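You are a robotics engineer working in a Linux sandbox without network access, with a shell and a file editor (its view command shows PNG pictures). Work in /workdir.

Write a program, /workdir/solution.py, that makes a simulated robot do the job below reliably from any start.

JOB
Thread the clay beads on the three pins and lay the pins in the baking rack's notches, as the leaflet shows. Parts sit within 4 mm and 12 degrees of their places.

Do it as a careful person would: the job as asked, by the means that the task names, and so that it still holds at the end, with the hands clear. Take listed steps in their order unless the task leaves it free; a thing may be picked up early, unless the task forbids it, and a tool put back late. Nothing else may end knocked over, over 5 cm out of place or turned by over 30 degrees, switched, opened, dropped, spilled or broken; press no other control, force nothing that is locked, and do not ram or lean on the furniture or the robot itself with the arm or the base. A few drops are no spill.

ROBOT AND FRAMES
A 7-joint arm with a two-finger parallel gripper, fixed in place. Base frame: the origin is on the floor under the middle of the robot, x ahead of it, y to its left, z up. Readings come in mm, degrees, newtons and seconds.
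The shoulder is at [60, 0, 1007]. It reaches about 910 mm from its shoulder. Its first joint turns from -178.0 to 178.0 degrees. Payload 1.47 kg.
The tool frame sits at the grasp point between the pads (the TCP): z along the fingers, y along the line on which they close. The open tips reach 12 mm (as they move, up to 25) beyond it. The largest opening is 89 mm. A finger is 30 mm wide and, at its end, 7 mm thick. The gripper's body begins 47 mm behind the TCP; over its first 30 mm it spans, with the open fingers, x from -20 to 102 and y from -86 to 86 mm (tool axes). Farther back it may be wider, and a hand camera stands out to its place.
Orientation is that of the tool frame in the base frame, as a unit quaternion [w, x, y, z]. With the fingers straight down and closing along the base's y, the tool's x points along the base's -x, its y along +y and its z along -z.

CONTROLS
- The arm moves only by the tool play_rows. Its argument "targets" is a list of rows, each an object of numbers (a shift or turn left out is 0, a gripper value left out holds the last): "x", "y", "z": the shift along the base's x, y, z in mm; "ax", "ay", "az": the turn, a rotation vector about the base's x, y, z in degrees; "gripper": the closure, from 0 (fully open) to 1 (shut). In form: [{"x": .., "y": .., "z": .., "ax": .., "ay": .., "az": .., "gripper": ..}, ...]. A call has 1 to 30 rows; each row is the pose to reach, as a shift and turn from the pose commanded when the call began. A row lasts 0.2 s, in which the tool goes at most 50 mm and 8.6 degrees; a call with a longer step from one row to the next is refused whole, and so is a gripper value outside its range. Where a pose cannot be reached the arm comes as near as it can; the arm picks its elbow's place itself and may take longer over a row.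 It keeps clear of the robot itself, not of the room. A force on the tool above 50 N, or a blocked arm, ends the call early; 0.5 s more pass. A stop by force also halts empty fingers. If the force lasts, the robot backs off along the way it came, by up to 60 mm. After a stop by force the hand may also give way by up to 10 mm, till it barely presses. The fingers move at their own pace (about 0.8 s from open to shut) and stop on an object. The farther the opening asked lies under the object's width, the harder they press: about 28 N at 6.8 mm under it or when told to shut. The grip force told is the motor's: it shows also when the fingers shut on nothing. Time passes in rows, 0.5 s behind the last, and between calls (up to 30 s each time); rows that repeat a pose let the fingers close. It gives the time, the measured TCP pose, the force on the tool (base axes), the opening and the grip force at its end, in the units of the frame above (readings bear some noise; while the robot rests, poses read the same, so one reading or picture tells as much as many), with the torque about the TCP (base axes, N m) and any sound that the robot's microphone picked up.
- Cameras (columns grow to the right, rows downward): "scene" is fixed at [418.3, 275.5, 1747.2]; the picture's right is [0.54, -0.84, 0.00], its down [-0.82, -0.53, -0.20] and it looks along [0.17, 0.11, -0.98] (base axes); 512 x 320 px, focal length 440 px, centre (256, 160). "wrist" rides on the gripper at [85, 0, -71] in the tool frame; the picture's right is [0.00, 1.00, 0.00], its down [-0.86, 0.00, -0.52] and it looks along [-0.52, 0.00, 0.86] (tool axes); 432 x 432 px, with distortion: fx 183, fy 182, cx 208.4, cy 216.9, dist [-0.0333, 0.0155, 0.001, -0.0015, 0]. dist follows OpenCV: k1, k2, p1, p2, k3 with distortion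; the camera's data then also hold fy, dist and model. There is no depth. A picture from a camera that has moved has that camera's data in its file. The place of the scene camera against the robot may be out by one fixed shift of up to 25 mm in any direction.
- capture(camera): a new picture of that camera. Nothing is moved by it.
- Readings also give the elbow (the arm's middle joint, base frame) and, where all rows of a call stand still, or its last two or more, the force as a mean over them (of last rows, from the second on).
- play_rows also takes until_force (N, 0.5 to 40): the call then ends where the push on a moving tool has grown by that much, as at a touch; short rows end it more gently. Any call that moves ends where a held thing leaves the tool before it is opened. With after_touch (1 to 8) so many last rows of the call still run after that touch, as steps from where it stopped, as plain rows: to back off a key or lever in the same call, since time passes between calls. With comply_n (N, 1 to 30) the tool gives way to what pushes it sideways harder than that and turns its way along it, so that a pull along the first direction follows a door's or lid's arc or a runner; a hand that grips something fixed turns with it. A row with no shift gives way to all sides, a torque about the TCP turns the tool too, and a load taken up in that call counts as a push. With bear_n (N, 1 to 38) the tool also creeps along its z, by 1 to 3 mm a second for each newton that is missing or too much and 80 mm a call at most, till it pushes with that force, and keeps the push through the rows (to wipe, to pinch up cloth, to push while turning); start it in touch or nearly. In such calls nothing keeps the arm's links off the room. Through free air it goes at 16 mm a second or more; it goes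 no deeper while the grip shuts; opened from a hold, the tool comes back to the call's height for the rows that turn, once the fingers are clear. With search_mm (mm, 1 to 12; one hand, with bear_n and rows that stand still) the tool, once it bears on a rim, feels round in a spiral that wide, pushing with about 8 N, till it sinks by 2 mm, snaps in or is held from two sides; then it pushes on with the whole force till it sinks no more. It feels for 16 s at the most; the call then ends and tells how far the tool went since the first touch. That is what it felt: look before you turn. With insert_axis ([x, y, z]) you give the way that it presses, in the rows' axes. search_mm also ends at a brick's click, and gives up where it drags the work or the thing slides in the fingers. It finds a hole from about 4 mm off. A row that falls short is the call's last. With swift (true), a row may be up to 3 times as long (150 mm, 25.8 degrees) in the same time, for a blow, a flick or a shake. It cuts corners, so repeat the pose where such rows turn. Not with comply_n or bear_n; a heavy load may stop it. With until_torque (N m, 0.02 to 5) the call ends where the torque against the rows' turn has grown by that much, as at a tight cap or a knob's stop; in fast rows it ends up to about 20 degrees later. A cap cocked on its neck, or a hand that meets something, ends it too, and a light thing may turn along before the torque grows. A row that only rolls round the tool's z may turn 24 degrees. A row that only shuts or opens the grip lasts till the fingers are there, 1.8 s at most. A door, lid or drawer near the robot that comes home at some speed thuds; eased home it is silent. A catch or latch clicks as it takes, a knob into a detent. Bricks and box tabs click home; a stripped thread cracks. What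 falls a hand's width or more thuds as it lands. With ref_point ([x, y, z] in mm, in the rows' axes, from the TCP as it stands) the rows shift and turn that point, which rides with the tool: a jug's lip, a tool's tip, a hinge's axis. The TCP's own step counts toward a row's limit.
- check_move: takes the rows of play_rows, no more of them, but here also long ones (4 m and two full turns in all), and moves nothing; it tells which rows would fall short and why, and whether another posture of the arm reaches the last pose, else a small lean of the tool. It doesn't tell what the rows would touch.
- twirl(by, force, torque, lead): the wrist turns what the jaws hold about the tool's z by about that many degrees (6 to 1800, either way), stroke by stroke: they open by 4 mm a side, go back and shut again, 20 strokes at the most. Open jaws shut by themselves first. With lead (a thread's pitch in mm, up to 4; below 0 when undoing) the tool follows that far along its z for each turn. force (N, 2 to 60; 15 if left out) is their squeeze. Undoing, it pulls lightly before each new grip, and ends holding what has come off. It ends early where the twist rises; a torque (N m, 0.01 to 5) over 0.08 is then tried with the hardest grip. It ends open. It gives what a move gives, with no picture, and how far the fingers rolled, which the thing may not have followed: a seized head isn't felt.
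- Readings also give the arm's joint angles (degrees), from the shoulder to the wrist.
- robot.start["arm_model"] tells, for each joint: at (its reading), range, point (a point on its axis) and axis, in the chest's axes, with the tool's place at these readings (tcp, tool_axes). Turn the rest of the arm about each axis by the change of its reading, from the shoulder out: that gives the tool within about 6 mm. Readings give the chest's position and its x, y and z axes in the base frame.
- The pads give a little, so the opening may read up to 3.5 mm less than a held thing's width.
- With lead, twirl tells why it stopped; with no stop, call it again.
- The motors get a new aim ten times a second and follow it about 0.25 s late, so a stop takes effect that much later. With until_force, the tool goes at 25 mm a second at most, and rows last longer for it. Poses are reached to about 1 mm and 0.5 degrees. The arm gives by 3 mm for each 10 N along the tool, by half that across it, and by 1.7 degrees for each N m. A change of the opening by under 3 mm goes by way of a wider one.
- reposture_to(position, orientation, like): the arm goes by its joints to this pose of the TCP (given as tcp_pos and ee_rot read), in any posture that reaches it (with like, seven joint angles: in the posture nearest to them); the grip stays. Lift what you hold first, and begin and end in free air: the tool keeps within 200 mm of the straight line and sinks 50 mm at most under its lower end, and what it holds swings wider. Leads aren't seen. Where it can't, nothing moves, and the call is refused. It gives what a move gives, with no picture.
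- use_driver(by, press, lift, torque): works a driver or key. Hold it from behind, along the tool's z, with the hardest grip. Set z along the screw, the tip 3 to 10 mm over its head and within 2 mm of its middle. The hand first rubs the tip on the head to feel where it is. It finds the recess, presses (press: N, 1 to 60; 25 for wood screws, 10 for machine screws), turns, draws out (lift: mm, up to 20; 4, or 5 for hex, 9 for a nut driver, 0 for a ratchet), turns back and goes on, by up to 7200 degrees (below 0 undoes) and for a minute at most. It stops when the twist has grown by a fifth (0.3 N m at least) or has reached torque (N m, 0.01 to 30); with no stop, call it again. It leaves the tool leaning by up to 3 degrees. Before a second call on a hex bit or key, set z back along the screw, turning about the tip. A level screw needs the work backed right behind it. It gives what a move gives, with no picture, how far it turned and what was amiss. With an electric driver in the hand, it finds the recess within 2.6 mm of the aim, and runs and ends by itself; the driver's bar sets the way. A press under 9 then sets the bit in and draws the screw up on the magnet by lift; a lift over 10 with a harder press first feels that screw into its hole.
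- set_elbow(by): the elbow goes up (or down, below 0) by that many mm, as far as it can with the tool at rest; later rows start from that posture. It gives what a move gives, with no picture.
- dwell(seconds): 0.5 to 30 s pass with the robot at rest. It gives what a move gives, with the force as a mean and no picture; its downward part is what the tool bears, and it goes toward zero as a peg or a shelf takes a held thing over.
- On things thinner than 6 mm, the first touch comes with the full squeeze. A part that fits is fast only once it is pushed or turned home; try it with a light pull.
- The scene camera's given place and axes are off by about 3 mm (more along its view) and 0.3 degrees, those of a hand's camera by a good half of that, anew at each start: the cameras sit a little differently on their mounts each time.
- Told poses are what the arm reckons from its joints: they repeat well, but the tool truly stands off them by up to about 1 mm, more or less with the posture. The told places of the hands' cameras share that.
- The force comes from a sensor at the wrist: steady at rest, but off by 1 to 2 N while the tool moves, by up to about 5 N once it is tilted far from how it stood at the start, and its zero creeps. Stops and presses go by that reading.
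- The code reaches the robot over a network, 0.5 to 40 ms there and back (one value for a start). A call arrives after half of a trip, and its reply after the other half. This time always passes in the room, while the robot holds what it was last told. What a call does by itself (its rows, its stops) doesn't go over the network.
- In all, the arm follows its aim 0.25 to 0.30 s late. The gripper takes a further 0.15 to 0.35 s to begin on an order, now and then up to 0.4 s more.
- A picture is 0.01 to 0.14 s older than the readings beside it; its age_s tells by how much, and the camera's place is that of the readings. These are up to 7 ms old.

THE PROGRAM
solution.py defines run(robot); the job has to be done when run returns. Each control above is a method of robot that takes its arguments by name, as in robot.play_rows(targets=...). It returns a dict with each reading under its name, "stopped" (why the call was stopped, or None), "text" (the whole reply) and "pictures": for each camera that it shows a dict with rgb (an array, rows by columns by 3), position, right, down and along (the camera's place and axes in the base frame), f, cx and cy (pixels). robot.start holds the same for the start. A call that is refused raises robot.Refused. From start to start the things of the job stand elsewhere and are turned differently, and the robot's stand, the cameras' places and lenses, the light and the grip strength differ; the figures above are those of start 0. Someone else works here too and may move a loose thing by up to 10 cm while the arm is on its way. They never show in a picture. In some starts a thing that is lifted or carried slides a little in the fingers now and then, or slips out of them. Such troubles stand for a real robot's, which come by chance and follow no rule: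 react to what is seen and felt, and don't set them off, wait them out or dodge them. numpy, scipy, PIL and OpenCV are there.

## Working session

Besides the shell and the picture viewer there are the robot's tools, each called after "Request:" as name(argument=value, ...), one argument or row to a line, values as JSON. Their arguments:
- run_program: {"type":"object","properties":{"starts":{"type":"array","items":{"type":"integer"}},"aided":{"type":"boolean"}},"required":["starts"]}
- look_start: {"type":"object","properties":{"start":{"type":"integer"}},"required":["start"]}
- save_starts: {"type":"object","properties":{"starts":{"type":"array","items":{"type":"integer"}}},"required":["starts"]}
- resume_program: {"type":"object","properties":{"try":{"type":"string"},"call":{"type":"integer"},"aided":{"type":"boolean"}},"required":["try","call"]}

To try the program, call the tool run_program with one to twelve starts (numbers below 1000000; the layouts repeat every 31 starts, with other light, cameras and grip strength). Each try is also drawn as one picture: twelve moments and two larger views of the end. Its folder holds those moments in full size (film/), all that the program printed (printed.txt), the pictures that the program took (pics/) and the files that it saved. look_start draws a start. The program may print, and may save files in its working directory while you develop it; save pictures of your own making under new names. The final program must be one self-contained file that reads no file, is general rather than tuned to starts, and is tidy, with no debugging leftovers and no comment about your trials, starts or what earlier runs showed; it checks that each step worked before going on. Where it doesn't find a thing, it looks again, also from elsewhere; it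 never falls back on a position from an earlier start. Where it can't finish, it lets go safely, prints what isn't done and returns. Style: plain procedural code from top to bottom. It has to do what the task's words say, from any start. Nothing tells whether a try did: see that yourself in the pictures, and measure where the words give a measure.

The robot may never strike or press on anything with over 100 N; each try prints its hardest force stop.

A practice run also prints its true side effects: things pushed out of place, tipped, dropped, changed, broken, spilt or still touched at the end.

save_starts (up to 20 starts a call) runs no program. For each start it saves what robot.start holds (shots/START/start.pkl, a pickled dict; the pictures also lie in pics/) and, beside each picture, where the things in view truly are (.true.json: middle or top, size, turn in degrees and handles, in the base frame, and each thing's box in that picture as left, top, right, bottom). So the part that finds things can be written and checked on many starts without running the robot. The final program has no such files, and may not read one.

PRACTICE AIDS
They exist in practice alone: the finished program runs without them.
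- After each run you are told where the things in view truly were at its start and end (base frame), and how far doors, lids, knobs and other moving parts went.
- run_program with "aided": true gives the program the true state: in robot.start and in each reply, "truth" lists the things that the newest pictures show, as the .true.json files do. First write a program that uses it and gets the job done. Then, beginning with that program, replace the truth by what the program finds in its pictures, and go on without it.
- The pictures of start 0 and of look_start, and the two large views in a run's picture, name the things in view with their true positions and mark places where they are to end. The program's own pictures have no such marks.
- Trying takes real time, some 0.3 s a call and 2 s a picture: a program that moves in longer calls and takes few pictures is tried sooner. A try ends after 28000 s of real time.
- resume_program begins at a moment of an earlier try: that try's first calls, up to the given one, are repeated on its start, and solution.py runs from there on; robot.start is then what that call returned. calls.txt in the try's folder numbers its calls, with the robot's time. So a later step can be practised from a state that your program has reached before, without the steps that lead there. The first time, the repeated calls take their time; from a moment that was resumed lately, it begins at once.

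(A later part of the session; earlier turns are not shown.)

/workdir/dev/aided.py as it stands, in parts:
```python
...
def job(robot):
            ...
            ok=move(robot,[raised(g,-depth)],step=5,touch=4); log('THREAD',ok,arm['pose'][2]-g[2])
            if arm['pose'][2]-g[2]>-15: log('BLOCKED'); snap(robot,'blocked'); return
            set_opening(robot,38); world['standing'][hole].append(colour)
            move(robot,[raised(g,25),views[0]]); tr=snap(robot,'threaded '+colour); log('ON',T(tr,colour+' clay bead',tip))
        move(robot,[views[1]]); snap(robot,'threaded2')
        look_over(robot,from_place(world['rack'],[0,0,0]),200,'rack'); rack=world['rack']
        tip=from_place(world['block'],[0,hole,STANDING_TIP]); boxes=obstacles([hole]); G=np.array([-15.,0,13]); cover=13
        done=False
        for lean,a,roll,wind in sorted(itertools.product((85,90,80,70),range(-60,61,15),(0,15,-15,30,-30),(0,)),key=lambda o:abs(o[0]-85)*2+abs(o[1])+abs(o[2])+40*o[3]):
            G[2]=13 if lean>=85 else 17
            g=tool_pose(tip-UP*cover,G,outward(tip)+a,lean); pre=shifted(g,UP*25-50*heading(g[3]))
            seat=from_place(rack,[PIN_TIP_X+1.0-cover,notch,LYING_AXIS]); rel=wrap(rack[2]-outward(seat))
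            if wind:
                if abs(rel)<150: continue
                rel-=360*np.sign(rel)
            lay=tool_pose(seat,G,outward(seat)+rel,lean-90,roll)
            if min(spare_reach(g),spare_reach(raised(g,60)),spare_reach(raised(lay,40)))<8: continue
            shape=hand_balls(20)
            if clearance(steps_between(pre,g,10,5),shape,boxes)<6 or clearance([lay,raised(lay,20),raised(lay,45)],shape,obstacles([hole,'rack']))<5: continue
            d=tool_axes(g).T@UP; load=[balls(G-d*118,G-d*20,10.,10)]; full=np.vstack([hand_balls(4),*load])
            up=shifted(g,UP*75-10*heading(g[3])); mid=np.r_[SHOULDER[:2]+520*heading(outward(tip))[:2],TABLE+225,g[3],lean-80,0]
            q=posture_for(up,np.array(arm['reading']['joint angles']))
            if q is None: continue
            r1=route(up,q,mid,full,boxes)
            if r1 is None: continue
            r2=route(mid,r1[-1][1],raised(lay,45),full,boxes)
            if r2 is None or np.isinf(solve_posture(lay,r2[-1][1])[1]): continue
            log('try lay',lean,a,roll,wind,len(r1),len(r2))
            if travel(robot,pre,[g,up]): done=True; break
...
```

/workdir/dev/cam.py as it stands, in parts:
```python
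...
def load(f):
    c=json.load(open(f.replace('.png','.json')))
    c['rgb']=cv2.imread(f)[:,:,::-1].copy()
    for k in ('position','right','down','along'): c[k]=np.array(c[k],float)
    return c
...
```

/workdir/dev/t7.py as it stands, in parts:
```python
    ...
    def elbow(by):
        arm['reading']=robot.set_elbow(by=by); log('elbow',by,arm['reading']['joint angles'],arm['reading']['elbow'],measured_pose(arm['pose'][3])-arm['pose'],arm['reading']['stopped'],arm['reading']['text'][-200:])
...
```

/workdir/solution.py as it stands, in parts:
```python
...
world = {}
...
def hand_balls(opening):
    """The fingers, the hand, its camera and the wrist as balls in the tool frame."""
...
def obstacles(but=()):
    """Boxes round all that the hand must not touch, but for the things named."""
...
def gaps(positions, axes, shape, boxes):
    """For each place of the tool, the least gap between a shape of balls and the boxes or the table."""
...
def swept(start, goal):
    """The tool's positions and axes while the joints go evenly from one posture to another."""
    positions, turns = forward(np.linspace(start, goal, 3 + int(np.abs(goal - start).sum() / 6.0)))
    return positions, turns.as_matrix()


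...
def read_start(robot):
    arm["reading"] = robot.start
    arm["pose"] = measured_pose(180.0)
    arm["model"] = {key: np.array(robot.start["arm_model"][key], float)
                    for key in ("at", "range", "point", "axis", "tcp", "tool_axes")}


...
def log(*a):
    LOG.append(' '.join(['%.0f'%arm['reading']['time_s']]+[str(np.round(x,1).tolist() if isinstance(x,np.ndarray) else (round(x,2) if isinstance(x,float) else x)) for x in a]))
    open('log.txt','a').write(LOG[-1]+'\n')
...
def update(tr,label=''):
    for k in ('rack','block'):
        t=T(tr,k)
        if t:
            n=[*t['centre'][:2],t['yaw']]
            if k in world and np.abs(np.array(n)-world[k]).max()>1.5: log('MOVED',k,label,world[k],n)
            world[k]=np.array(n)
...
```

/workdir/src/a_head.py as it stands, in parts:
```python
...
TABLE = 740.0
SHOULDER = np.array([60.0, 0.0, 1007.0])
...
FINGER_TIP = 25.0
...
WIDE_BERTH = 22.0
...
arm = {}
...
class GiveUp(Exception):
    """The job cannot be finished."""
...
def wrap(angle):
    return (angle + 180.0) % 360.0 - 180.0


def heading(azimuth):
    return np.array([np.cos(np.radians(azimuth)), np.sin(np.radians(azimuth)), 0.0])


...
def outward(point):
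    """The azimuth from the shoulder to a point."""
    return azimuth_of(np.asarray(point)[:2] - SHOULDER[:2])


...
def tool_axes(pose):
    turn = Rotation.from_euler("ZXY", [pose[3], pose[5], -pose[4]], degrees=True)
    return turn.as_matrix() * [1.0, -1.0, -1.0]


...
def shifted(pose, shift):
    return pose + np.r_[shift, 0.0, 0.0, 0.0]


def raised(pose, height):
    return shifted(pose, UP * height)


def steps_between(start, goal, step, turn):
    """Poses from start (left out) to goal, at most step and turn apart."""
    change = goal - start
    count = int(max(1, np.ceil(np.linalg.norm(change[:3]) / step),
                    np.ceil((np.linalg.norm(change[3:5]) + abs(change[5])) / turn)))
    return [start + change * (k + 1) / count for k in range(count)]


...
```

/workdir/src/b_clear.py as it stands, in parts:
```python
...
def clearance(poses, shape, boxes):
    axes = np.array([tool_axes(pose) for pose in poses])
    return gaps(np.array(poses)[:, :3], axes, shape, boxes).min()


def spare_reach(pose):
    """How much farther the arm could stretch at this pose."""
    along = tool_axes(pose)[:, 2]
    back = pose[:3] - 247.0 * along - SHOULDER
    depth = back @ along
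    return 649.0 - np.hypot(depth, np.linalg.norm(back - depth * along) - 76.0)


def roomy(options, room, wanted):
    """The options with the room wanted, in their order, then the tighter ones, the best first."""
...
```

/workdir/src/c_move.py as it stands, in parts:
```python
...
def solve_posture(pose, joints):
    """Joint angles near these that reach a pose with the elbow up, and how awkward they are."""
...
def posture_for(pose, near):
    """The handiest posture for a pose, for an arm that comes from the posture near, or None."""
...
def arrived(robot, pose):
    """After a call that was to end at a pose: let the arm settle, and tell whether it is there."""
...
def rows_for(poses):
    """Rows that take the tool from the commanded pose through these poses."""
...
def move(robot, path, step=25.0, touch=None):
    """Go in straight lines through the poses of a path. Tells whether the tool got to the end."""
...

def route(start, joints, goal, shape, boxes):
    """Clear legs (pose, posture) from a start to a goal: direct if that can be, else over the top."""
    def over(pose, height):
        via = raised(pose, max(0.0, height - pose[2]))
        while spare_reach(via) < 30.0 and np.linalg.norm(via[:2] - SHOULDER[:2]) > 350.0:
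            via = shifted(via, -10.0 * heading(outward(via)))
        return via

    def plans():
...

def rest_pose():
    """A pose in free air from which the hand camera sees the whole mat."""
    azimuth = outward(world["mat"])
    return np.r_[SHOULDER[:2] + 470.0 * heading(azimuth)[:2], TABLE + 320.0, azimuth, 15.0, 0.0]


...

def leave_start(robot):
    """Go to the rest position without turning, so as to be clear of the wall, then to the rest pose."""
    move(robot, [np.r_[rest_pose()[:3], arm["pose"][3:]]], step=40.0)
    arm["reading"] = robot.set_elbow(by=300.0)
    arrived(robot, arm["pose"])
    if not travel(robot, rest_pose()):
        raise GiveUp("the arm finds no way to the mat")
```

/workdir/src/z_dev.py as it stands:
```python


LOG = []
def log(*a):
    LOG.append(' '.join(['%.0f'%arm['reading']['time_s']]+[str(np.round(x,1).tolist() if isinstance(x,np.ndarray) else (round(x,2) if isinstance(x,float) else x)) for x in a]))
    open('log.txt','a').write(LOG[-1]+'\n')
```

```bash
cd /workdir && cat > dev/t9.py <<'E'
import sys,pickle,time,re; sys.path.insert(0,'/workdir')
from solution import *
class R: start=pickle.load(open('shots/13/start.pkl','rb'))
read_start(R)
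S=pickle.load(open('runs/010_start13/shots.pkl','rb')); world.update(S[5]['world'])
L=open('runs/010_start13/log.txt').read().split('\n')
rows=[]
for i,l in enumerate(L):
    g=re.findall(r'\[[^\]]*\]',l)
    if ' at [' in l: q=np.array(eval(g[2])); w=float(l.split(']')[-1].split()[0]); t0=float(l.split()[0])
    if ' leg ' in l:
        q2=np.array(eval(g[0])); P,A=swept(q,q2)
        line=np.linspace(P[0],P[-1],50); off=np.linalg.norm(P[:,None]-line,axis=-1).min(1).max()
        sink=min(P[0,2],P[-1,2])-P[:,2].min()
        tilt=np.degrees(np.arccos(-A[:,2,2])); 
        gp=gaps(P,A,hand_balls(w),obstacles())
        ref='REFUSED' in L[i+1]
        if np.abs(q2-q).max()>50 or ref: rows.append((ref,'%4d off %3.0f sink %3.0f tilt %3.0f..%3.0f (%2.0f %2.0f) gap %3.0f (%3.0f %3.0f) dq %3.0f w %2.0f len %3.0f dt %d'%(t0,off,sink,tilt.min(),tilt.max(),tilt[0],tilt[-1],gp.min(),gp[0],gp[-1],np.abs(q2-q).max(),w,np.linalg.norm(P[0]-P[-1]),float(L[i+1].split()[0])-t0)))
for r in sorted(rows): print(*r)
E
python dev/t9.py
```

```text
False    4 off   2 sink   0 tilt   0.. 16 ( 0 16) gap 180 (180 189) dq 158 w 89 len  12 dt 4
False   17 off  54 sink   0 tilt   6.. 45 ( 6 45) gap  33 ( 65  36) dq  75 w 38 len 366 dt 3
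False   26 off  55 sink  27 tilt  31.. 46 (46 45) gap  34 (147  91) dq 101 w 20 len 409 dt 3
False   42 off  51 sink  26 tilt  30.. 45 (45 44) gap  26 ( 94 155) dq 104 w 38 len 403 dt 3
False   52 off  50 sink  32 tilt  31.. 45 (45 45) gap  27 (156  91) dq 101 w 20 len 400 dt 4
False   68 off  59 sink  34 tilt  30.. 46 (46 45) gap  25 ( 88 101) dq 103 w 38 len 470 dt 2
False   78 off  56 sink  23 tilt  34.. 45 (45 45) gap  42 (103  92) dq  95 w 20 len 468 dt 4
False   94 off  22 sink   0 tilt   5.. 45 (45  5) gap  48 ( 65  48) dq 102 w 38 len 149 dt 2
False   96 off  57 sink   0 tilt   4.. 80 ( 4 80) gap  31 ( 47 133) dq 105 w 38 len 213 dt 4
False  100 off  95 sink   0 tilt  80.. 97 (80 80) gap  43 (134  43) dq  91 w 38 len 115 dt 2
False  112 off  60 sink   3 tilt   0.. 80 (80  0) gap  49 (186  54) dq 112 w  4 len 127 dt 3
False  115 off  25 sink   0 tilt   0.. 10 ( 0 10) gap  22 ( 54  22) dq  61 w  4 len 264 dt 2
False  122 off   4 sink   0 tilt   3.. 11 (11  5) gap  21 ( 21  30) dq  61 w 20 len 109 dt 3
False  125 off   3 sink   0 tilt   1..  5 ( 5  1) gap  15 ( 30  15) dq  72 w 32 len  86 dt 3
False  135 off   3 sink   0 tilt   0..  5 ( 0  5) gap  16 ( 16  30) dq  72 w 30 len  85 dt 2
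False  137 off   9 sink   0 tilt   6.. 45 ( 6 45) gap  37 ( 37 118) dq  61 w 30 len 150 dt 3
False  148 off  34 sink   0 tilt  44.. 54 (44 45) gap  16 ( 57  31) dq 105 w 20 len 183 dt 3
False  162 off  46 sink   0 tilt  45.. 55 (45 46) gap  -5 ( 27  39) dq 105 w 38 len 124 dt 3
False  171 off  68 sink   0 tilt  44.. 50 (44 45) gap  14 ( 56  58) dq  96 w 20 len 165 dt 4
False  186 off  50 sink   0 tilt  30.. 47 (45 30) gap  35 ( 53  55) dq  64 w 38 len 150 dt 2
False  196 off 136 sink   0 tilt  29.. 61 (29 46) gap  -6 ( -6  39) dq 119 w 38 len  73 dt 4
False  207 off  59 sink   0 tilt  44.. 51 (44 45) gap   5 ( 56  67) dq  80 w 20 len 180 dt 2
False  220 off  95 sink   0 tilt   5.. 47 (46  5) gap  25 ( 32  92) dq  93 w 38 len 118 dt 3
False  224 off  64 sink   0 tilt   4.. 81 ( 4 81) gap  42 ( 46 132) dq 103 w 38 len 229 dt 3
False  227 off  81 sink  69 tilt  68.. 80 (80 80) gap   4 (126  11) dq  97 w 38 len 117 dt 3
False  239 off  84 sink  25 tilt   0.. 79 (79  0) gap  26 (117  54) dq 123 w  4 len  65 dt 3
False  242 off  17 sink   0 tilt   1.. 10 ( 1 10) gap  26 ( 47  26) dq  58 w  4 len 247 dt 3
False  250 off   4 sink   0 tilt   3.. 10 (10  5) gap  21 ( 21  27) dq  58 w 20 len 113 dt 3
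False  253 off   4 sink   0 tilt   0..  6 ( 6  1) gap   9 ( 36   9) dq  71 w 32 len  81 dt 3
False  263 off   3 sink   0 tilt   0..  5 ( 1  5) gap   9 (  9  28) dq  70 w 30 len  79 dt 2
False  265 off  63 sink   0 tilt   6.. 45 ( 6 45) gap  23 ( 36  23) dq  85 w 30 len 115 dt 4
False  288 off 100 sink   0 tilt  45.. 55 (45 45) gap  22 ( 28  31) dq 109 w 38 len 421 dt 3
False  298 off  56 sink  29 tilt  32.. 46 (46 45) gap  36 (102  94) dq  96 w 20 len 503 dt 3
False  313 off  86 sink   0 tilt  44.. 45 (45 45) gap  10 ( 85  10) dq  58 w 38 len 584 dt 2
False  322 off  84 sink   0 tilt  44.. 45 (45 45) gap  12 ( 12  94) dq  57 w 20 len 587 dt 3
False  337 off   7 sink   0 tilt   5.. 45 (45  5) gap   1 ( 22  48) dq 104 w 38 len 177 dt 3
False  340 off  73 sink   0 tilt   6.. 85 ( 6 85) gap  43 ( 56 115) dq 107 w 38 len 227 dt 3
False  343 off  76 sink  68 tilt  73.. 85 (84 85) gap  -1 (113  16) dq  88 w 38 len 108 dt 3
False  353 off  60 sink  42 tilt   5.. 85 (85  5) gap  11 ( 43  58) dq 130 w  4 len  84 dt 3
False  357 off  18 sink   0 tilt   2..  5 ( 5  5) gap  20 ( 58  20) dq  59 w  4 len 272 dt 2
False  364 off   4 sink   0 tilt   2..  5 ( 5  5) gap  17 ( 17  43) dq  59 w 20 len 111 dt 4
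False  368 off   3 sink   0 tilt   0..  5 ( 5  0) gap  18 ( 41  18) dq  69 w 32 len  85 dt 2
False  378 off   3 sink   0 tilt   0..  5 ( 0  5) gap  18 ( 18  42) dq  69 w 30 len  83 dt 2
True   78 off  60 sink  34 tilt  30.. 45 (45 45) gap  29 (103  91) dq 101 w 20 len 476 dt 0
True  148 off  57 sink   0 tilt  31.. 45 (44 45) gap  42 ( 57  68) dq 100 w 20 len 252 dt 0
True  148 off  68 sink   4 tilt  28.. 45 (44 45) gap  39 ( 57  68) dq 103 w 20 len 266 dt 0
True  148 off  73 sink  12 tilt  25.. 45 (44 45) gap  30 ( 57  70) dq 107 w 20 len 278 dt 0
True  148 off  78 sink  19 tilt  23.. 45 (44 45) gap  19 ( 57  74) dq 110 w 20 len 292 dt 0
True  171 off  44 sink   0 tilt  31.. 45 (44 45) gap  23 ( 56  32) dq 102 w 20 len 120 dt 0
True  171 off  54 sink   3 tilt  27.. 45 (44 45) gap  26 ( 56  30) dq 107 w 20 len 108 dt 0
True  171 off  65 sink   0 tilt  32.. 45 (44 45) gap  29 ( 56  68) dq 100 w 20 len 177 dt 0
True  171 off  76 sink   2 tilt  28.. 45 (44 45) gap  27 ( 56  68) dq 103 w 20 len 190 dt 0
True  171 off  81 sink  10 tilt  25.. 45 (44 45) gap  25 ( 56  70) dq 107 w 20 len 202 dt 0
True  171 off  85 sink  17 tilt  23.. 45 (44 45) gap  20 ( 56  74) dq 110 w 20 len 215 dt 0
True  171 off  89 sink  25 tilt  20.. 45 (44 45) gap  11 ( 56  66) dq 112 w 20 len 217 dt 0
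True  207 off  95 sink   0 tilt  28.. 45 (44 45) gap  30 ( 56  68) dq 111 w 20 len 195 dt 0
True  207 off 105 sink   5 tilt  24.. 45 (44 45) gap  30 ( 56  70) dq 115 w 20 len 207 dt 0
True  207 off 113 sink  12 tilt  20.. 45 (44 45) gap  26 ( 56  74) dq 118 w 20 len 221 dt 0
True  276 off  72 sink   0 tilt  45.. 49 (45 45) gap  57 (100  85) dq  59 w 20 len 340 dt 0
True  276 off  86 sink   0 tilt  45.. 50 (45 45) gap  56 (100  88) dq  71 w 20 len 349 dt 0
True  276 off  96 sink   0 tilt  45.. 48 (45 45) gap  22 (100  73) dq  79 w 20 len 363 dt 0
True  276 off 114 sink   0 tilt  45.. 50 (45 45) gap  38 (100  72) dq  89 w 20 len 368 dt 0
```

```bash
cd /workdir && cat > dev/t9.py <<'E'
import sys,pickle,time,re; sys.path.insert(0,'/workdir')
from solution import *
from scipy.spatial.transform import Slerp
class R: start=pickle.load(open('shots/13/start.pkl','rb'))
read_start(R)
rows=[]
for run in ('13','6'):
  L=open('runs/010_start%s/log.txt'%run).read().split('\n')
  for i,l in enumerate(L):
    g=re.findall(r'\[[^\]]*\]',l)
    if ' at [' in l: q=np.array(eval(g[2])); w=float(l.split(']')[-1].split()[0]); t0=float(l.split()[0])
    if ' leg ' in l and w<21:
        q2=np.array(eval(g[0])); P,A=swept(q,q2)
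        up=A[:,2,:]; arc=np.linspace(up[0],up[-1],60); arc/=np.linalg.norm(arc,axis=1,keepdims=True)
        dev=np.degrees(np.arccos(np.clip(up@arc.T,-1,1))).min(1).max()
        ends=np.degrees(np.arccos(np.clip(up@up[[0,-1]].T,-1,1)))
        ref='REFUSED' in L[i+1]
        if dev>4 or ref: rows.append((round(dev,1),ref,'%s %4d from start %.0f, ends apart %.0f, min to ends %.0f w %d'%(run,t0,ends[:,0].max(),ends[-1,0],ends.min(1).max(),w)))
for r in sorted(rows): print(*r)
E
python dev/t9.py
```

```text
3.6 True 13  276 from start 4, ends apart 0, min to ends 4 w 20
4.6 True 13  276 from start 5, ends apart 0, min to ends 5 w 20
5.0 True 13  276 from start 5, ends apart 0, min to ends 5 w 20
5.1 True 13  276 from start 5, ends apart 0, min to ends 5 w 20
5.7 True 6   52 from start 6, ends apart 1, min to ends 6 w 20
5.8 True 6   52 from start 6, ends apart 0, min to ends 6 w 20
7.6 False 13  207 from start 8, ends apart 1, min to ends 8 w 20
8.6 False 13  171 from start 9, ends apart 1, min to ends 9 w 20
8.9 True 6   52 from start 9, ends apart 0, min to ends 9 w 20
9.1 True 6   52 from start 9, ends apart 0, min to ends 9 w 20
10.8 False 13  148 from start 12, ends apart 1, min to ends 11 w 20
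11.6 False 13   78 from start 12, ends apart 0, min to ends 12 w 20
13.0 False 13  298 from start 14, ends apart 1, min to ends 13 w 19
13.0 True 6  105 from start 80, ends apart 80, min to ends 41 w 3
13.7 False 13   26 from start 15, ends apart 1, min to ends 14 w 20
14.0 False 6   27 from start 14, ends apart 1, min to ends 14 w 19
14.4 False 13   52 from start 14, ends apart 0, min to ends 14 w 20
14.9 True 13   78 from start 15, ends apart 0, min to ends 15 w 20
15.3 True 13  171 from start 15, ends apart 1, min to ends 15 w 20
15.8 True 13  148 from start 16, ends apart 1, min to ends 16 w 20
15.8 True 13  171 from start 16, ends apart 1, min to ends 16 w 20
16.7 True 6   52 from start 17, ends apart 1, min to ends 17 w 20
17.5 True 13  171 from start 18, ends apart 1, min to ends 18 w 20
18.0 True 13  148 from start 18, ends apart 1, min to ends 18 w 20
19.1 True 13  171 from start 19, ends apart 1, min to ends 19 w 20
20.1 True 13  171 from start 20, ends apart 1, min to ends 20 w 20
20.5 True 13  148 from start 20, ends apart 1, min to ends 20 w 20
20.5 True 6   52 from start 21, ends apart 1, min to ends 21 w 20
21.1 True 6   50 from start 21, ends apart 0, min to ends 21 w 20
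21.4 True 13  207 from start 21, ends apart 1, min to ends 21 w 20
22.1 True 13  171 from start 22, ends apart 1, min to ends 22 w 20
22.5 True 13  148 from start 22, ends apart 1, min to ends 22 w 20
23.1 True 6   52 from start 24, ends apart 0, min to ends 23 w 20
23.5 True 6   50 from start 24, ends apart 0, min to ends 23 w 20
24.0 True 13  171 from start 24, ends apart 1, min to ends 24 w 20
24.2 True 13  207 from start 24, ends apart 2, min to ends 24 w 20
25.9 True 6   50 from start 26, ends apart 1, min to ends 26 w 20
26.7 True 13  207 from start 27, ends apart 2, min to ends 27 w 20
```

```bash
cd /workdir
python - <<'E'
s=open('/workdir/src/c_move.py').read()
a=s.index("def route("); b=s.index("def rest_pose(")
s=s[:a]+'''def unwound(pose):
    """The same pose, with its azimuth within half a turn of outward."""
    return np.r_[pose[:3], outward(pose) + wrap(pose[3] - outward(pose)), pose[4:]]


def over(pose, height):
    """A pose at least that high over the table, drawn in toward the shoulder if the reach asks for it."""
    via = raised(pose, max(0.0, TABLE + height - pose[2]))
    while spare_reach(via) < 30.0 and np.linalg.norm(via[:2] - SHOULDER[:2]) > 350.0:
        via = shifted(via, -10.0 * heading(outward(via)))
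    return via


def plans(start, joints, goal, last):
    """Lists of stops (pose, posture) from a start to a goal: the direct way, then ever higher ones."""
    yield [(start, joints), (goal, last)]
    for height in (120.0, 180.0, 240.0, 300.0, 360.0):
        ups, downs = [], []
        for vias, pose, near in ((ups, start, joints), (downs, goal, last)):
            via = over(pose, height)
            posture, awkward = solve_posture(via, near)
            if np.isfinite(awkward) and via[2] > pose[2] + 10.0:
                vias.append((via, posture))
        for vias in (downs, ups, ups + downs):
            if vias:
                yield [(start, joints), *vias, (goal, last)]


def leg_room(stop, next_stop, shape, boxes):
    """The room to spare between two stops, both by the joints and in a straight line.

    Close to either stop, the room that the hand has there is enough.
    """
    line = [stop[0], *steps_between(stop[0], next_stop[0], 12.0, 5.0)]
    straight = np.array(line)[:, :3], np.array([tool_axes(pose) for pose in line])
    curved = swept(stop[1], next_stop[1])
    if (np.linalg.norm(curved[0][:, None] - straight[0], axis=-1).min(1).max() > 170.0
            or curved[0][:, 2].min() < straight[0][:, 2].min() - 40.0):
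        return -np.inf
    spare = np.inf
    for positions, axes in (straight, curved):
        gap = np.minimum(gaps(positions, axes, shape, boxes), positions[:, 2] - FINGER_TIP - TABLE)
        needed = np.full(len(gap), WIDE_BERTH)
        for end in (0, -1):
            away = np.linalg.norm(positions - positions[end], axis=1)
            needed = np.minimum(needed, gap[end] - 3.0 + 0.1 * away)
        spare = min(spare, (gap - needed).min())
    return spare


def route(start, joints, goal, shape, boxes):
    """The stops of a clear way from a start to a goal, or None."""
    def room(stops):
        vias = [clearance([pose], shape, boxes) - WIDE_BERTH for pose, _ in stops[1:-1]]
        return 8.0 + min(vias + [leg_room(a, b, shape, boxes) for a, b in zip(stops, stops[1:])])

    last = posture_for(goal, joints)
    if last is None:
        return None
    return next(roomy(plans(unwound(start), joints, unwound(goal), last), room, 8.0), None)


def go_by_joints(robot, pose, posture):
    x, y, z, w = Rotation.from_matrix(tool_axes(pose)).as_quat()
    log("leg", np.round(posture))  # DEV
    try:
        arm["reading"] = robot.reposture_to(position=pose[:3].tolist(), like=posture.tolist(),
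                                            orientation=[float(v) for v in (w, x, y, z)])
    except robot.Refused:
        log("REFUSED", pose)  # DEV
        return False
    return arrived(robot, pose)


def go_straight(robot, pose):
    arm["pose"] = unwound(arm["pose"])
    verdict = robot.check_move(targets=rows_for(steps_between(arm["pose"], pose, 40.0, 15.0)))
    log("check", verdict["text"])  # DEV
    return str(verdict.get("would fall short", "no")).startswith("no") and move(robot, [pose], step=35.0)


def travel(robot, goal, then=(), load=()):
    """Take the hand to a pose from which it can go on through the poses in then.

    load holds balls for what it carries. Tells whether the hand is there.
    """
    shape = np.vstack([hand_balls(arm["reading"]["width"]), *load])
    for _ in range(4):
        stops = route(arm["pose"], np.array(arm["reading"]["joint angles"]), goal, shape, obstacles())
        if stops is None or any(np.isinf(solve_posture(pose, stops[-1][1])[1]) for pose in then):
            log("no route", goal, stops is None)  # DEV
            return False
        for pose, posture in stops[1:]:
            if not go_by_joints(robot, pose, posture):
                if arm["reading"]["stopped"] or not go_straight(robot, pose):
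                    return False
                break
        if pose is stops[-1][0]:
            arm["pose"][3] = goal[3] + wrap(arm["pose"][3] - goal[3])
            return True
    return False


'''+s[b:]
a=s.index("def leave_start(")
s=s[:a]+'''def leave_start(robot):
    """Go to the rest pose: first clear of the wall, then unwinding the wrist and raising the elbow."""
    rest = rest_pose()
    move(robot, [np.r_[rest[:3], arm["pose"][3:]]], step=40.0)
    unwinding = arm["pose"][3] + arm["reading"]["joint angles"][6]
    move(robot, [np.r_[rest[:3], unwinding + wrap(rest[3] - unwinding), 0.0, 0.0]])
    arm["reading"] = robot.set_elbow(by=300.0)
    arrived(robot, arm["pose"])
    if not travel(robot, rest):
        raise GiveUp("the arm finds no way to the mat")
'''
open('/workdir/src/c_move.py','w').write(s)
s=open('/workdir/dev/aided.py').read()
s=s.replace("itertools.product((85,90,80,70),","itertools.product((80,75,85,70),").replace("abs(o[0]-85)*2","abs(o[0]-79)")
s=s.replace("G[2]=13 if lean>=85 else 17","G[2]=17")
s=s.replace("mid=np.r_[SHOULDER[:2]+520*heading(outward(tip))[:2],TABLE+225,g[3],lean-80,0]","mid=np.r_[SHOULDER[:2]+520*heading(outward(tip))[:2],TABLE+245,outward(tip),lean-75,0]")
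open('/workdir/dev/aided.py','w').write(s)
E
cat src/a_head.py src/b_clear.py src/c_move.py src/z_dev.py dev/aided.py > solution.py && python -c "import solution"
cat > dev/ev.sh <<'E'
#!/bin/bash
for d in /workdir/runs/$1*; do echo "== $(basename $d) settle $(grep -c settle $d/log.txt) refused $(grep -c REFUSED $d/log.txt) noroute $(grep -c 'no route' $d/log.txt)"; grep -E "MOVED|THREAD False|LAY F|NO |LOST|SLID|MISSED|BLOCK|  is|HELD over|SHORT|fall short" $d/log.txt | cut -c1-${2:-170}; done
E
chmod +x dev/ev.sh
```

```text
(no output)
```

Request:
run_program(
  starts=[0,6,4,19,22,29],
  aided=true,
)

```text
start 0: the program ran to its end; ended at 361 s after 287 calls; force stops 0; side effects: none; picture: runs/011_start0/film.png
truly, at the start (base frame, mm): steel baking rack middle [431.0, 343.0, 763.0], turned -163.0 degrees; baking pin middle [384.0, 568.0, 818.0], turned -66.0 degrees; red clay bead middle [581.0, 268.0, 750.0], turned -149.0 degrees; white clay bead middle [698.0, 221.0, 750.0], turned 45.0 degrees; red clay bead middle [619.0, 455.0, 750.0], turned -33.0 degrees; baking pin middle [430.0, 588.0, 818.0], turned -66.0 degrees; blue clay bead middle [635.0, 396.0, 750.0], turned 122.0 degrees; yellow clay bead middle [586.0, 191.0, 750.0], turned 166.0 degrees; green clay bead middle [569.0, 449.0, 750.0], turned -55.0 degrees; baking pin middle [476.0, 608.0, 818.0], turned -66.0 degrees; orange clay bead middle [701.0, 168.0, 750.0], turned -60.0 degrees; purple clay bead middle [733.0, 201.0, 750.0], turned 62.0 degrees; white clay bead middle [523.0, 432.0, 750.0], turned 93.0 degrees
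truly, at the end (base frame, mm): steel baking rack middle [431.0, 343.0, 763.0], turned -163.0 degrees; baking pin middle [456.0, 298.0, 774.0], turned 107.0 degrees; red clay bead middle [435.0, 396.0, 773.0], turned -73.0 degrees; white clay bead middle [424.0, 288.0, 773.0], turned 107.0 degrees; red clay bead middle [394.0, 384.0, 773.0], turned 107.0 degrees; baking pin middle [441.0, 346.0, 774.0], turned 107.0 degrees; blue clay bead middle [450.0, 348.0, 773.0], turned -73.0 degrees; yellow clay bead middle [428.0, 342.0, 773.0], turned -73.0 degrees; green clay bead middle [409.0, 336.0, 773.0], turned -73.0 degrees; baking pin middle [426.0, 393.0, 774.0], turned 107.0 degrees; orange clay bead middle [465.0, 301.0, 773.0], turned 107.0 degrees; purple clay bead middle [443.0, 294.0, 773.0], turned -73.0 degrees; white clay bead middle [413.0, 389.0, 773.0], turned -73.0 degrees; drilled pin block middle [430.0, 588.0, 754.0], turned -66.0 degrees; medium red clay log middle [331.0, 695.0, 760.0], turned 85.0 degrees; dark green clay log middle [235.0, 671.0, 760.0], turned -65.0 degrees

start 6: the program ran to its end; ended at 131 s after 103 calls; force stops 0; side effects: none; picture: runs/011_start6/film.png
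truly, at the start (base frame, mm): steel baking rack middle [608.0, -221.0, 763.0], turned 167.0 degrees; baking pin middle [579.0, -73.0, 818.0], turned -63.0 degrees; red clay bead middle [464.0, -132.0, 750.0], turned 34.0 degrees; white clay bead middle [580.0, -348.0, 750.0], turned -153.0 degrees; red clay bead middle [376.0, -121.0, 750.0], turned -92.0 degrees; baking pin middle [624.0, -50.0, 818.0], turned -63.0 degrees; blue clay bead middle [485.0, -233.0, 750.0], turned 92.0 degrees; yellow clay bead middle [419.0, -309.0, 750.0], turned 94.0 degrees; green clay bead middle [562.0, -412.0, 750.0], turned -140.0 degrees; baking pin middle [668.0, -28.0, 818.0], turned -63.0 degrees; orange clay bead middle [640.0, -385.0, 750.0], turned 150.0 degrees; purple clay bead middle [505.0, -45.0, 750.0], turned -18.0 degrees; white clay bead middle [502.0, -333.0, 750.0], turned -40.0 degrees; drilled pin block middle [624.0, -50.0, 754.0], turned -63.0 degrees; medium red clay log middle [625.0, 158.0, 760.0], turned 40.0 degrees; dark green clay log middle [541.0, 209.0, 760.0], turned -110.0 degrees
truly, at the end (base frame, mm): steel baking rack middle [608.0, -221.0, 763.0], turned 167.0 degrees; baking pin middle [579.0, -73.0, 818.0], turned -54.0 degrees; red clay bead middle [464.0, -132.0, 750.0], turned 34.0 degrees; white clay bead middle [579.0, -73.0, 849.0], turned 179.0 degrees; red clay bead middle [376.0, -121.0, 750.0], turned -92.0 degrees; baking pin middle [624.0, -50.0, 818.0], turned -63.0 degrees; blue clay bead middle [485.0, -233.0, 750.0], turned 92.0 degrees; yellow clay bead middle [419.0, -309.0, 750.0], turned 94.0 degrees; green clay bead middle [562.0, -412.0, 750.0], turned -140.0 degrees; baking pin middle [668.0, -28.0,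 818.0], turned -63.0 degrees; orange clay bead middle [579.0, -73.0, 809.0], turned 141.0 degrees; purple clay bead middle [579.0, -73.0, 829.0], turned -1.0 degrees; white clay bead middle [502.0, -333.0, 750.0], turned -40.0 degrees; drilled pin block middle [624.0, -50.0, 754.0], turned -63.0 degrees; bead leaflet middle [853.0, -146.0, 873.0], turned -89.0 degrees; medium red clay log middle [625.0, 158.0, 760.0], turned 40.0 degrees

start 4: the program crashed; ended at 117 s after 93 calls; force stops 0; side effects: bead pin is still touched; picture: runs/011_start4/film.png
truly, at the start (base frame, mm): steel baking rack middle [632.0, -218.0, 763.0], turned -21.0 degrees; baking pin middle [566.0, 9.0, 818.0], turned -93.0 degrees; red clay bead middle [593.0, -65.0, 750.0], turned 28.0 degrees; white clay bead middle [414.0, -131.0, 750.0], turned -133.0 degrees; red clay bead middle [679.0, -407.0, 750.0], turned 90.0 degrees; baking pin middle [616.0, 6.0, 818.0], turned -93.0 degrees; blue clay bead middle [477.0, -233.0, 750.0], turned 148.0 degrees; yellow clay bead middle [466.0, -99.0, 750.0], turned 144.0 degrees; green clay bead middle [744.0, -237.0, 750.0], turned 73.0 degrees; baking pin middle [666.0, 4.0, 818.0], turned -93.0 degrees; orange clay bead middle [613.0, -400.0, 750.0], turned 14.0 degrees; purple clay bead middle [558.0, -441.0, 750.0], turned 56.0 degrees; white clay bead middle [461.0, -432.0, 750.0], turned -142.0 degrees; drilled pin block middle [616.0, 6.0, 754.0], turned -93.0 degrees; dark green clay log middle [541.0, 209.0, 760.0], turned -110.0 degrees; medium red clay log middle [625.0, 158.0, 760.0], turned 40.0 degrees
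truly, at the end (base frame, mm): steel baking rack middle [632.0, -218.0, 763.0], turned -21.0 degrees; baking pin middle [517.0, 8.0, 951.0], turned -86.0 degrees; red clay bead middle [593.0, -65.0, 750.0], turned 28.0 degrees; white clay bead middle [547.0, 9.0, 958.0], turned -104.0 degrees; red clay bead middle [679.0, -407.0, 750.0], turned 90.0 degrees; baking pin middle [616.0, 7.0, 818.0], turned -93.0 degrees; blue clay bead middle [477.0, -233.0, 750.0], turned 148.0 degrees; yellow clay bead middle [466.0, -99.0, 750.0], turned 144.0 degrees; green clay bead middle [744.0, -237.0, 750.0], turned 73.0 degrees; baking pin middle [666.0, 4.0, 818.0], turned -94.0 degrees; orange clay bead middle [508.0, 9.0, 947.0], turned 57.0 degrees; purple clay bead middle [527.0, 9.0, 953.0], turned 87.0 degrees; white clay bead middle [461.0, -432.0, 750.0], turned -142.0 degrees; drilled pin block middle [616.0, 7.0, 754.0], turned -93.0 degrees; medium red clay log middle [625.0, 158.0, 760.0], turned 40.0 degrees; dark green clay log middle [541.0, 209.0, 760.0], turned -110.0 degrees
Traceback (most recent call last):
  File "solution.py", line 501, in run
    try: job(robot)
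         ~~~^^^^^^^
  File "solution.py", line 598, in job
    assert travel(robot,mid,load=load); inhand(snap(robot,'pinmid'),'baking pin','mid'); assert travel(robot,raised(lay,45),[lay],load=load); tr=snap(robot,'pinover'); inhand(tr,'baking pin','over')
                                                                                                ~~~~~~^^^^^^^^^^^^^^^^^^^^^^^^^^^^^^^^^^^^^^
AssertionError

start 19: the program ran to its end; ended at 46 s after 38 calls; force stops 0; side effects: none; picture: runs/011_start19/film.png
truly, at the start (base frame, mm): steel baking rack middle [501.0, -54.0, 763.0], turned 92.0 degrees; baking pin middle [512.0, 70.0, 818.0], turned -100.0 degrees; red clay bead middle [658.0, -333.0, 750.0], turned -96.0 degrees; white clay bead middle [493.0, -256.0, 750.0], turned -169.0 degrees; red clay bead middle [611.0, -146.0, 750.0], turned 140.0 degrees; baking pin middle [561.0, 61.0, 818.0], turned -100.0 degrees; blue clay bead middle [652.0, -260.0, 750.0], turned 145.0 degrees; yellow clay bead middle [662.0, -118.0, 750.0], turned 88.0 degrees; green clay bead middle [581.0, -222.0, 750.0], turned 160.0 degrees; baking pin middle [610.0, 52.0, 818.0], turned -100.0 degrees; orange clay bead middle [495.0, -168.0, 750.0], turned 99.0 degrees; purple clay bead middle [597.0, -324.0, 750.0], turned -155.0 degrees; white clay bead middle [447.0, -176.0, 750.0], turned 36.0 degrees; drilled pin block middle [561.0, 61.0, 754.0], turned -100.0 degrees; dark green clay log middle [541.0, 309.0, 760.0], turned -110.0 degrees; medium red clay log middle [625.0, 258.0, 760.0], turned 40.0 degrees
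truly, at the end (base frame, mm): steel baking rack middle [501.0, -54.0, 763.0], turned 92.0 degrees; baking pin middle [512.0, 70.0, 818.0], turned -100.0 degrees; red clay bead middle [658.0, -333.0, 750.0], turned -96.0 degrees; white clay bead middle [493.0, -256.0, 750.0], turned -169.0 degrees; red clay bead middle [611.0, -146.0, 750.0], turned 140.0 degrees; baking pin middle [561.0, 61.0, 818.0], turned -100.0 degrees; blue clay bead middle [652.0, -260.0, 750.0], turned 145.0 degrees; yellow clay bead middle [662.0, -118.0, 750.0], turned 88.0 degrees; green clay bead middle [581.0, -222.0, 750.0], turned 160.0 degrees; baking pin middle [610.0, 52.0, 818.0], turned -100.0 degrees; orange clay bead middle [512.0, 70.0, 809.0], turned 85.0 degrees; purple clay bead middle [597.0, -324.0, 750.0], turned -155.0 degrees; white clay bead middle [447.0, -176.0, 750.0], turned 36.0 degrees; drilled pin block middle [561.0, 61.0, 754.0], turned -100.0 degrees; dark green clay log middle [541.0, 309.0, 760.0], turned -110.0 degrees; medium red clay log middle [625.0, 258.0, 760.0], turned 40.0 degrees

start 22: the program ran to its end; ended at 78 s after 62 calls; force stops 0; side effects: none; picture: runs/011_start22/film.png
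truly, at the start (base frame, mm): steel baking rack middle [599.0, -37.0, 763.0], turned 90.0 degrees; baking pin middle [572.0, 65.0, 818.0], turned -90.0 degrees; red clay bead middle [444.0, -96.0, 750.0], turned 115.0 degrees; white clay bead middle [622.0, -381.0, 750.0], turned 70.0 degrees; red clay bead middle [545.0, 126.0, 750.0], turned -131.0 degrees; baking pin middle [622.0, 65.0, 818.0], turned -90.0 degrees; blue clay bead middle [730.0, -342.0, 750.0], turned 133.0 degrees; yellow clay bead middle [634.0, -226.0, 750.0], turned -11.0 degrees; green clay bead middle [631.0, -331.0, 750.0], turned -146.0 degrees; baking pin middle [672.0, 65.0, 818.0], turned -90.0 degrees; orange clay bead middle [540.0, -215.0, 750.0], turned -145.0 degrees; purple clay bead middle [673.0, -224.0, 750.0], turned -91.0 degrees; white clay bead middle [638.0, -268.0, 750.0], turned 117.0 degrees; drilled pin block middle [622.0, 65.0, 754.0], turned -90.0 degrees
truly, at the end (base frame, mm): steel baking rack middle [599.0, -37.0, 763.0], turned 90.0 degrees; baking pin middle [572.0, 65.0, 818.0], turned -90.0 degrees; red clay bead middle [444.0, -96.0, 750.0], turned 115.0 degrees; white clay bead middle [622.0, -381.0, 750.0], turned 70.0 degrees; red clay bead middle [545.0, 126.0, 750.0], turned -131.0 degrees; baking pin middle [622.0, 65.0, 818.0], turned -90.0 degrees; blue clay bead middle [730.0, -342.0, 750.0], turned 133.0 degrees; yellow clay bead middle [634.0, -226.0, 750.0], turned -11.0 degrees; green clay bead middle [631.0, -331.0, 750.0], turned -146.0 degrees; baking pin middle [672.0, 65.0, 818.0], turned -90.0 degrees; orange clay bead middle [572.0, 65.0, 809.0], turned -140.0 degrees; purple clay bead middle [572.0, 66.0, 829.0], turned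 -104.0 degrees; white clay bead middle [638.0, -268.0, 750.0], turned 117.0 degrees; drilled pin block middle [622.0, 65.0, 754.0], turned -90.0 degrees; medium red clay log middle [625.0, 258.0, 760.0], turned 40.0 degrees; curved blue clay log middle [626.0, 336.0, 760.0], turned -165.0 degrees

start 29: the program ran to its end; ended at 45 s after 35 calls; force stops 0; side effects: none; picture: runs/011_start29/film.png
truly, at the start (base frame, mm): steel baking rack middle [672.0, -235.0, 763.0], turned -90.0 degrees; baking pin middle [553.0, -26.0, 818.0], turned -129.0 degrees; red clay bead middle [679.0, -554.0, 750.0], turned -53.0 degrees; white clay bead middle [543.0, -207.0, 750.0], turned 40.0 degrees; red clay bead middle [737.0, -123.0, 750.0], turned 20.0 degrees; baking pin middle [591.0, -57.0, 818.0], turned -129.0 degrees; blue clay bead middle [548.0, -355.0, 750.0], turned -100.0 degrees; yellow clay bead middle [741.0, -1.0, 750.0], turned 28.0 degrees; green clay bead middle [701.0, -385.0, 750.0], turned -39.0 degrees; baking pin middle [630.0, -89.0, 818.0], turned -129.0 degrees; orange clay bead middle [689.0, -332.0, 750.0], turned -63.0 degrees; purple clay bead middle [485.0, -470.0, 750.0], turned -40.0 degrees; white clay bead middle [537.0, -282.0, 750.0], turned -75.0 degrees
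truly, at the end (base frame, mm): steel baking rack middle [672.0, -235.0, 763.0], turned -90.0 degrees; baking pin middle [553.0, -26.0, 818.0], turned -129.0 degrees; red clay bead middle [679.0, -554.0, 750.0], turned -53.0 degrees; white clay bead middle [543.0, -207.0, 750.0], turned 40.0 degrees; red clay bead middle [737.0, -123.0, 750.0], turned 20.0 degrees; baking pin middle [591.0, -57.0, 818.0], turned -129.0 degrees; blue clay bead middle [548.0, -355.0, 750.0], turned -100.0 degrees; yellow clay bead middle [741.0, -1.0, 750.0], turned 28.0 degrees; green clay bead middle [701.0, -385.0, 750.0], turned -39.0 degrees; baking pin middle [630.0, -89.0, 818.0], turned -129.0 degrees; orange clay bead middle [552.0, -26.0, 809.0], turned -113.0 degrees; purple clay bead middle [485.0, -470.0, 750.0], turned -40.0 degrees; white clay bead middle [537.0, -282.0, 750.0], turned -75.0 degrees; dark green clay log middle [591.0, 159.0, 760.0], turned -110.0 degrees; drilled pin block middle [591.0, -57.0, 754.0], turned -129.0 degrees; medium red clay log middle [675.0, 108.0, 760.0], turned 40.0 degrees
```

```bash
cd /workdir; dev/ev.sh 011; for s in 6 4 19 22 29; do echo $s; grep -v "no route" runs/011_start$s/log.txt | tail -3 | cut -c1-150;  grep "no route" runs/011_start$s/log.txt | tail -2; done
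```

```text
== 011_start0 settle 1 refused 0 noroute 0
116 HELD over [-67.7, -0.1, 27.8] 90 [456.0, 298.0, 818.0] 3.7
232 HELD over [-67.0, -0.5, 27.9] 90 [441.0, 346.0, 818.0] 3.7
339 HELD over [-67.2, 0.0, 27.3] 90 [426.0, 394.0, 818.0] 3.7
== 011_start19 settle 0 refused 2 noroute 68
32 check would fall short: row 9 (row 9: joint 2, 7 at its end (1 is at the shoulder); short by 13.0 mm and 1.0 degrees; another posture of the arm reaches the last pose)
46 NO GRASP
== 011_start22 settle 0 refused 0 noroute 0
35 SLID [-10.0, 0.0, 17.2] {'name': 'orange clay bead', 'centre': [485.0, 63.0, 912.0], 'size': [21.0, 20.0, 20.0], 'yaw': -141.0, 'tilt': 1, 'foot_top_z': [902.0, 922.0]
52 MISSED
54 MOVED bead missed [673.0, -224.0, 750.0] {'name': 'purple clay bead', 'centre': [667.0, -156.0, 750.0], 'size': [21.0, 20.0, 20.0], 'yaw': -93.0, 'tilt': 0, 'foot_top_
78 NO GRASP
== 011_start29 settle 0 refused 1 noroute 108
45 NO GRASP
== 011_start4 settle 1 refused 1 noroute 3
== 011_start6 settle 0 refused 1 noroute 1
52 MISSED
54 MOVED bead missed [505.0, -45.0, 750.0] {'name': 'purple clay bead', 'centre': [578.0, -1.0, 750.0], 'size': [21.0, 20.0, 20.0], 'yaw': -18.0, 'tilt': 0, 'foot_top_z':
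116 SHORT [557.1, -69.6, 966.9, -8.0, 75.0, 0.0] [-0.7, 0.2, 0.5, -0.1, -0.1, 0.2] [-8.0, 12.0, -0.0, 159.0, 0.0, -65.0, 0.0] [1.6, -1.7, 0.8] 0.0 stopped in row 7: the h
126 HELD over [2.4, 187.5, 12.9] 0 [579.0, -73.0, 818.0] 0.0
126 LOST pin time_s: 125.7
131   is {'name': 'baking pin', 'centre': [579.0, -73.0, 818.0], 'size': [12.0, 12.0, 136.0], 'yaw': -54.0, 'tilt': 0, 'foot_top_z': [750.0, 886.0]}
131   is {'name': 'baking pin', 'centre': [624.0, -50.0, 818.0], 'size': [12.0, 12.0, 136.0], 'yaw': -63.0, 'tilt': 0, 'foot_top_z': [750.0, 886.0]}
131   is {'name': 'baking pin', 'centre': [668.0, -28.0, 818.0], 'size': [12.0, 12.0, 136.0], 'yaw': -63.0, 'tilt': 0, 'foot_top_z': [750.0, 886.0]}
131   is {'name': 'drilled pin block', 'centre': [624.0, -50.0, 754.0], 'size': [60.0, 150.0, 28.0], 'yaw': -63.0, 'tilt': 0, 'foot_top_z': [740.0, 768.0]}
6
131   is {'name': 'baking pin', 'centre': [624.0, -50.0, 818.0], 'size': [12.0, 12.0, 136.0], 'yaw': -63.0, 'tilt': 0, 'foot_top_z': [750.0, 886.0]}
131   is {'name': 'baking pin', 'centre': [668.0, -28.0, 818.0], 'size': [12.0, 12.0, 136.0], 'yaw': -63.0, 'tilt': 0, 'foot_top_z': [750.0, 886.0]}
131   is {'name': 'drilled pin block', 'centre': [624.0, -50.0, 754.0], 'size': [60.0, 150.0, 28.0], 'yaw': -63.0, 'tilt': 0, 'foot_top_z': [740.0, 76
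104 no route [515.9, -63.8, 915.7, -8.0, 80.0, 0.0] True
4
114 check every row is in reach
117 at [579.9, 8.9, 985.0, 1.0, 10.0, 0.0] [0.8, -0.4, -0.3, 0.2, 0.2, 0.2] [-9.0, 33.0, 18.0, 68.0, 169.0, -70.0, -173.0] [0.2, -0.1, -0.6] 3.6 
117 HELD mid [-68.7, -0.7, 21.9] 74 [517.0, 8.0, 951.0] 3.6
98 no route [500.5, 7.5, 914.4, 1.0, 85.0, 0.0] True
117 no route [705.4, -192.6, 834.6, -21.0, -5.0, 0.0] True
19
46 at [457.9, 142.9, 931.3, -21.2, 45.0, 0.0] [0.2, 0.2, 0.0, 0.0, -0.0, 0.0] [-69.0, -74.0, 68.0, 135.0, -110.0, -48.0, 170.0] [0.7, 0.1, 0.8] 37.6 
46 ON {'name': 'orange clay bead', 'centre': [512.0, 70.0, 809.0], 'size': [21.0, 20.0, 20.0], 'yaw': 85.0, 'tilt': 0, 'foot_top_z': [799.0, 819.0]}
46 NO GRASP
46 no route [597.2, -312.0, 817.5, -91.1, 60.0, 0.0] True
46 no route [593.8, -322.8, 821.1, -21.1, 35.0, 0.0] True
22
78 at [533.9, 147.5, 931.3, -32.8, 45.0, 0.0] [0.1, 0.2, 0.5, 0.0, 0.2, -0.1] [27.0, -1.0, 2.0, 134.0, -65.0, 44.0, 110.0] [-0.3, 0.1, 0.4] 38.4 
78 ON {'name': 'purple clay bead', 'centre': [572.0, 66.0, 829.0], 'size': [21.0, 20.0, 20.0], 'yaw': -104.0, 'tilt': 0, 'foot_top_z': [819.0, 839.0]}
78 NO GRASP
29
45 at [529.3, 62.4, 931.3, -43.0, 45.0, 0.0] [0.0, -0.3, 0.5, -0.2, 0.1, 0.1] [114.0, 53.0, -95.0, 143.0, 28.0, 25.0, 46.0] [0.0, 0.4, 0.5] 37.7 
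45 ON {'name': 'orange clay bead', 'centre': [552.0, -26.0, 809.0], 'size': [21.0, 20.0, 20.0], 'yaw': -113.0, 'tilt': 0, 'foot_top_z': [799.0, 819.0]
45 NO GRASP
45 no route [473.0, -470.4, 817.5, 2.1, 60.0, 0.0] True
45 no route [488.7, -458.6, 817.5, -107.9, 60.0, 0.0] True
```

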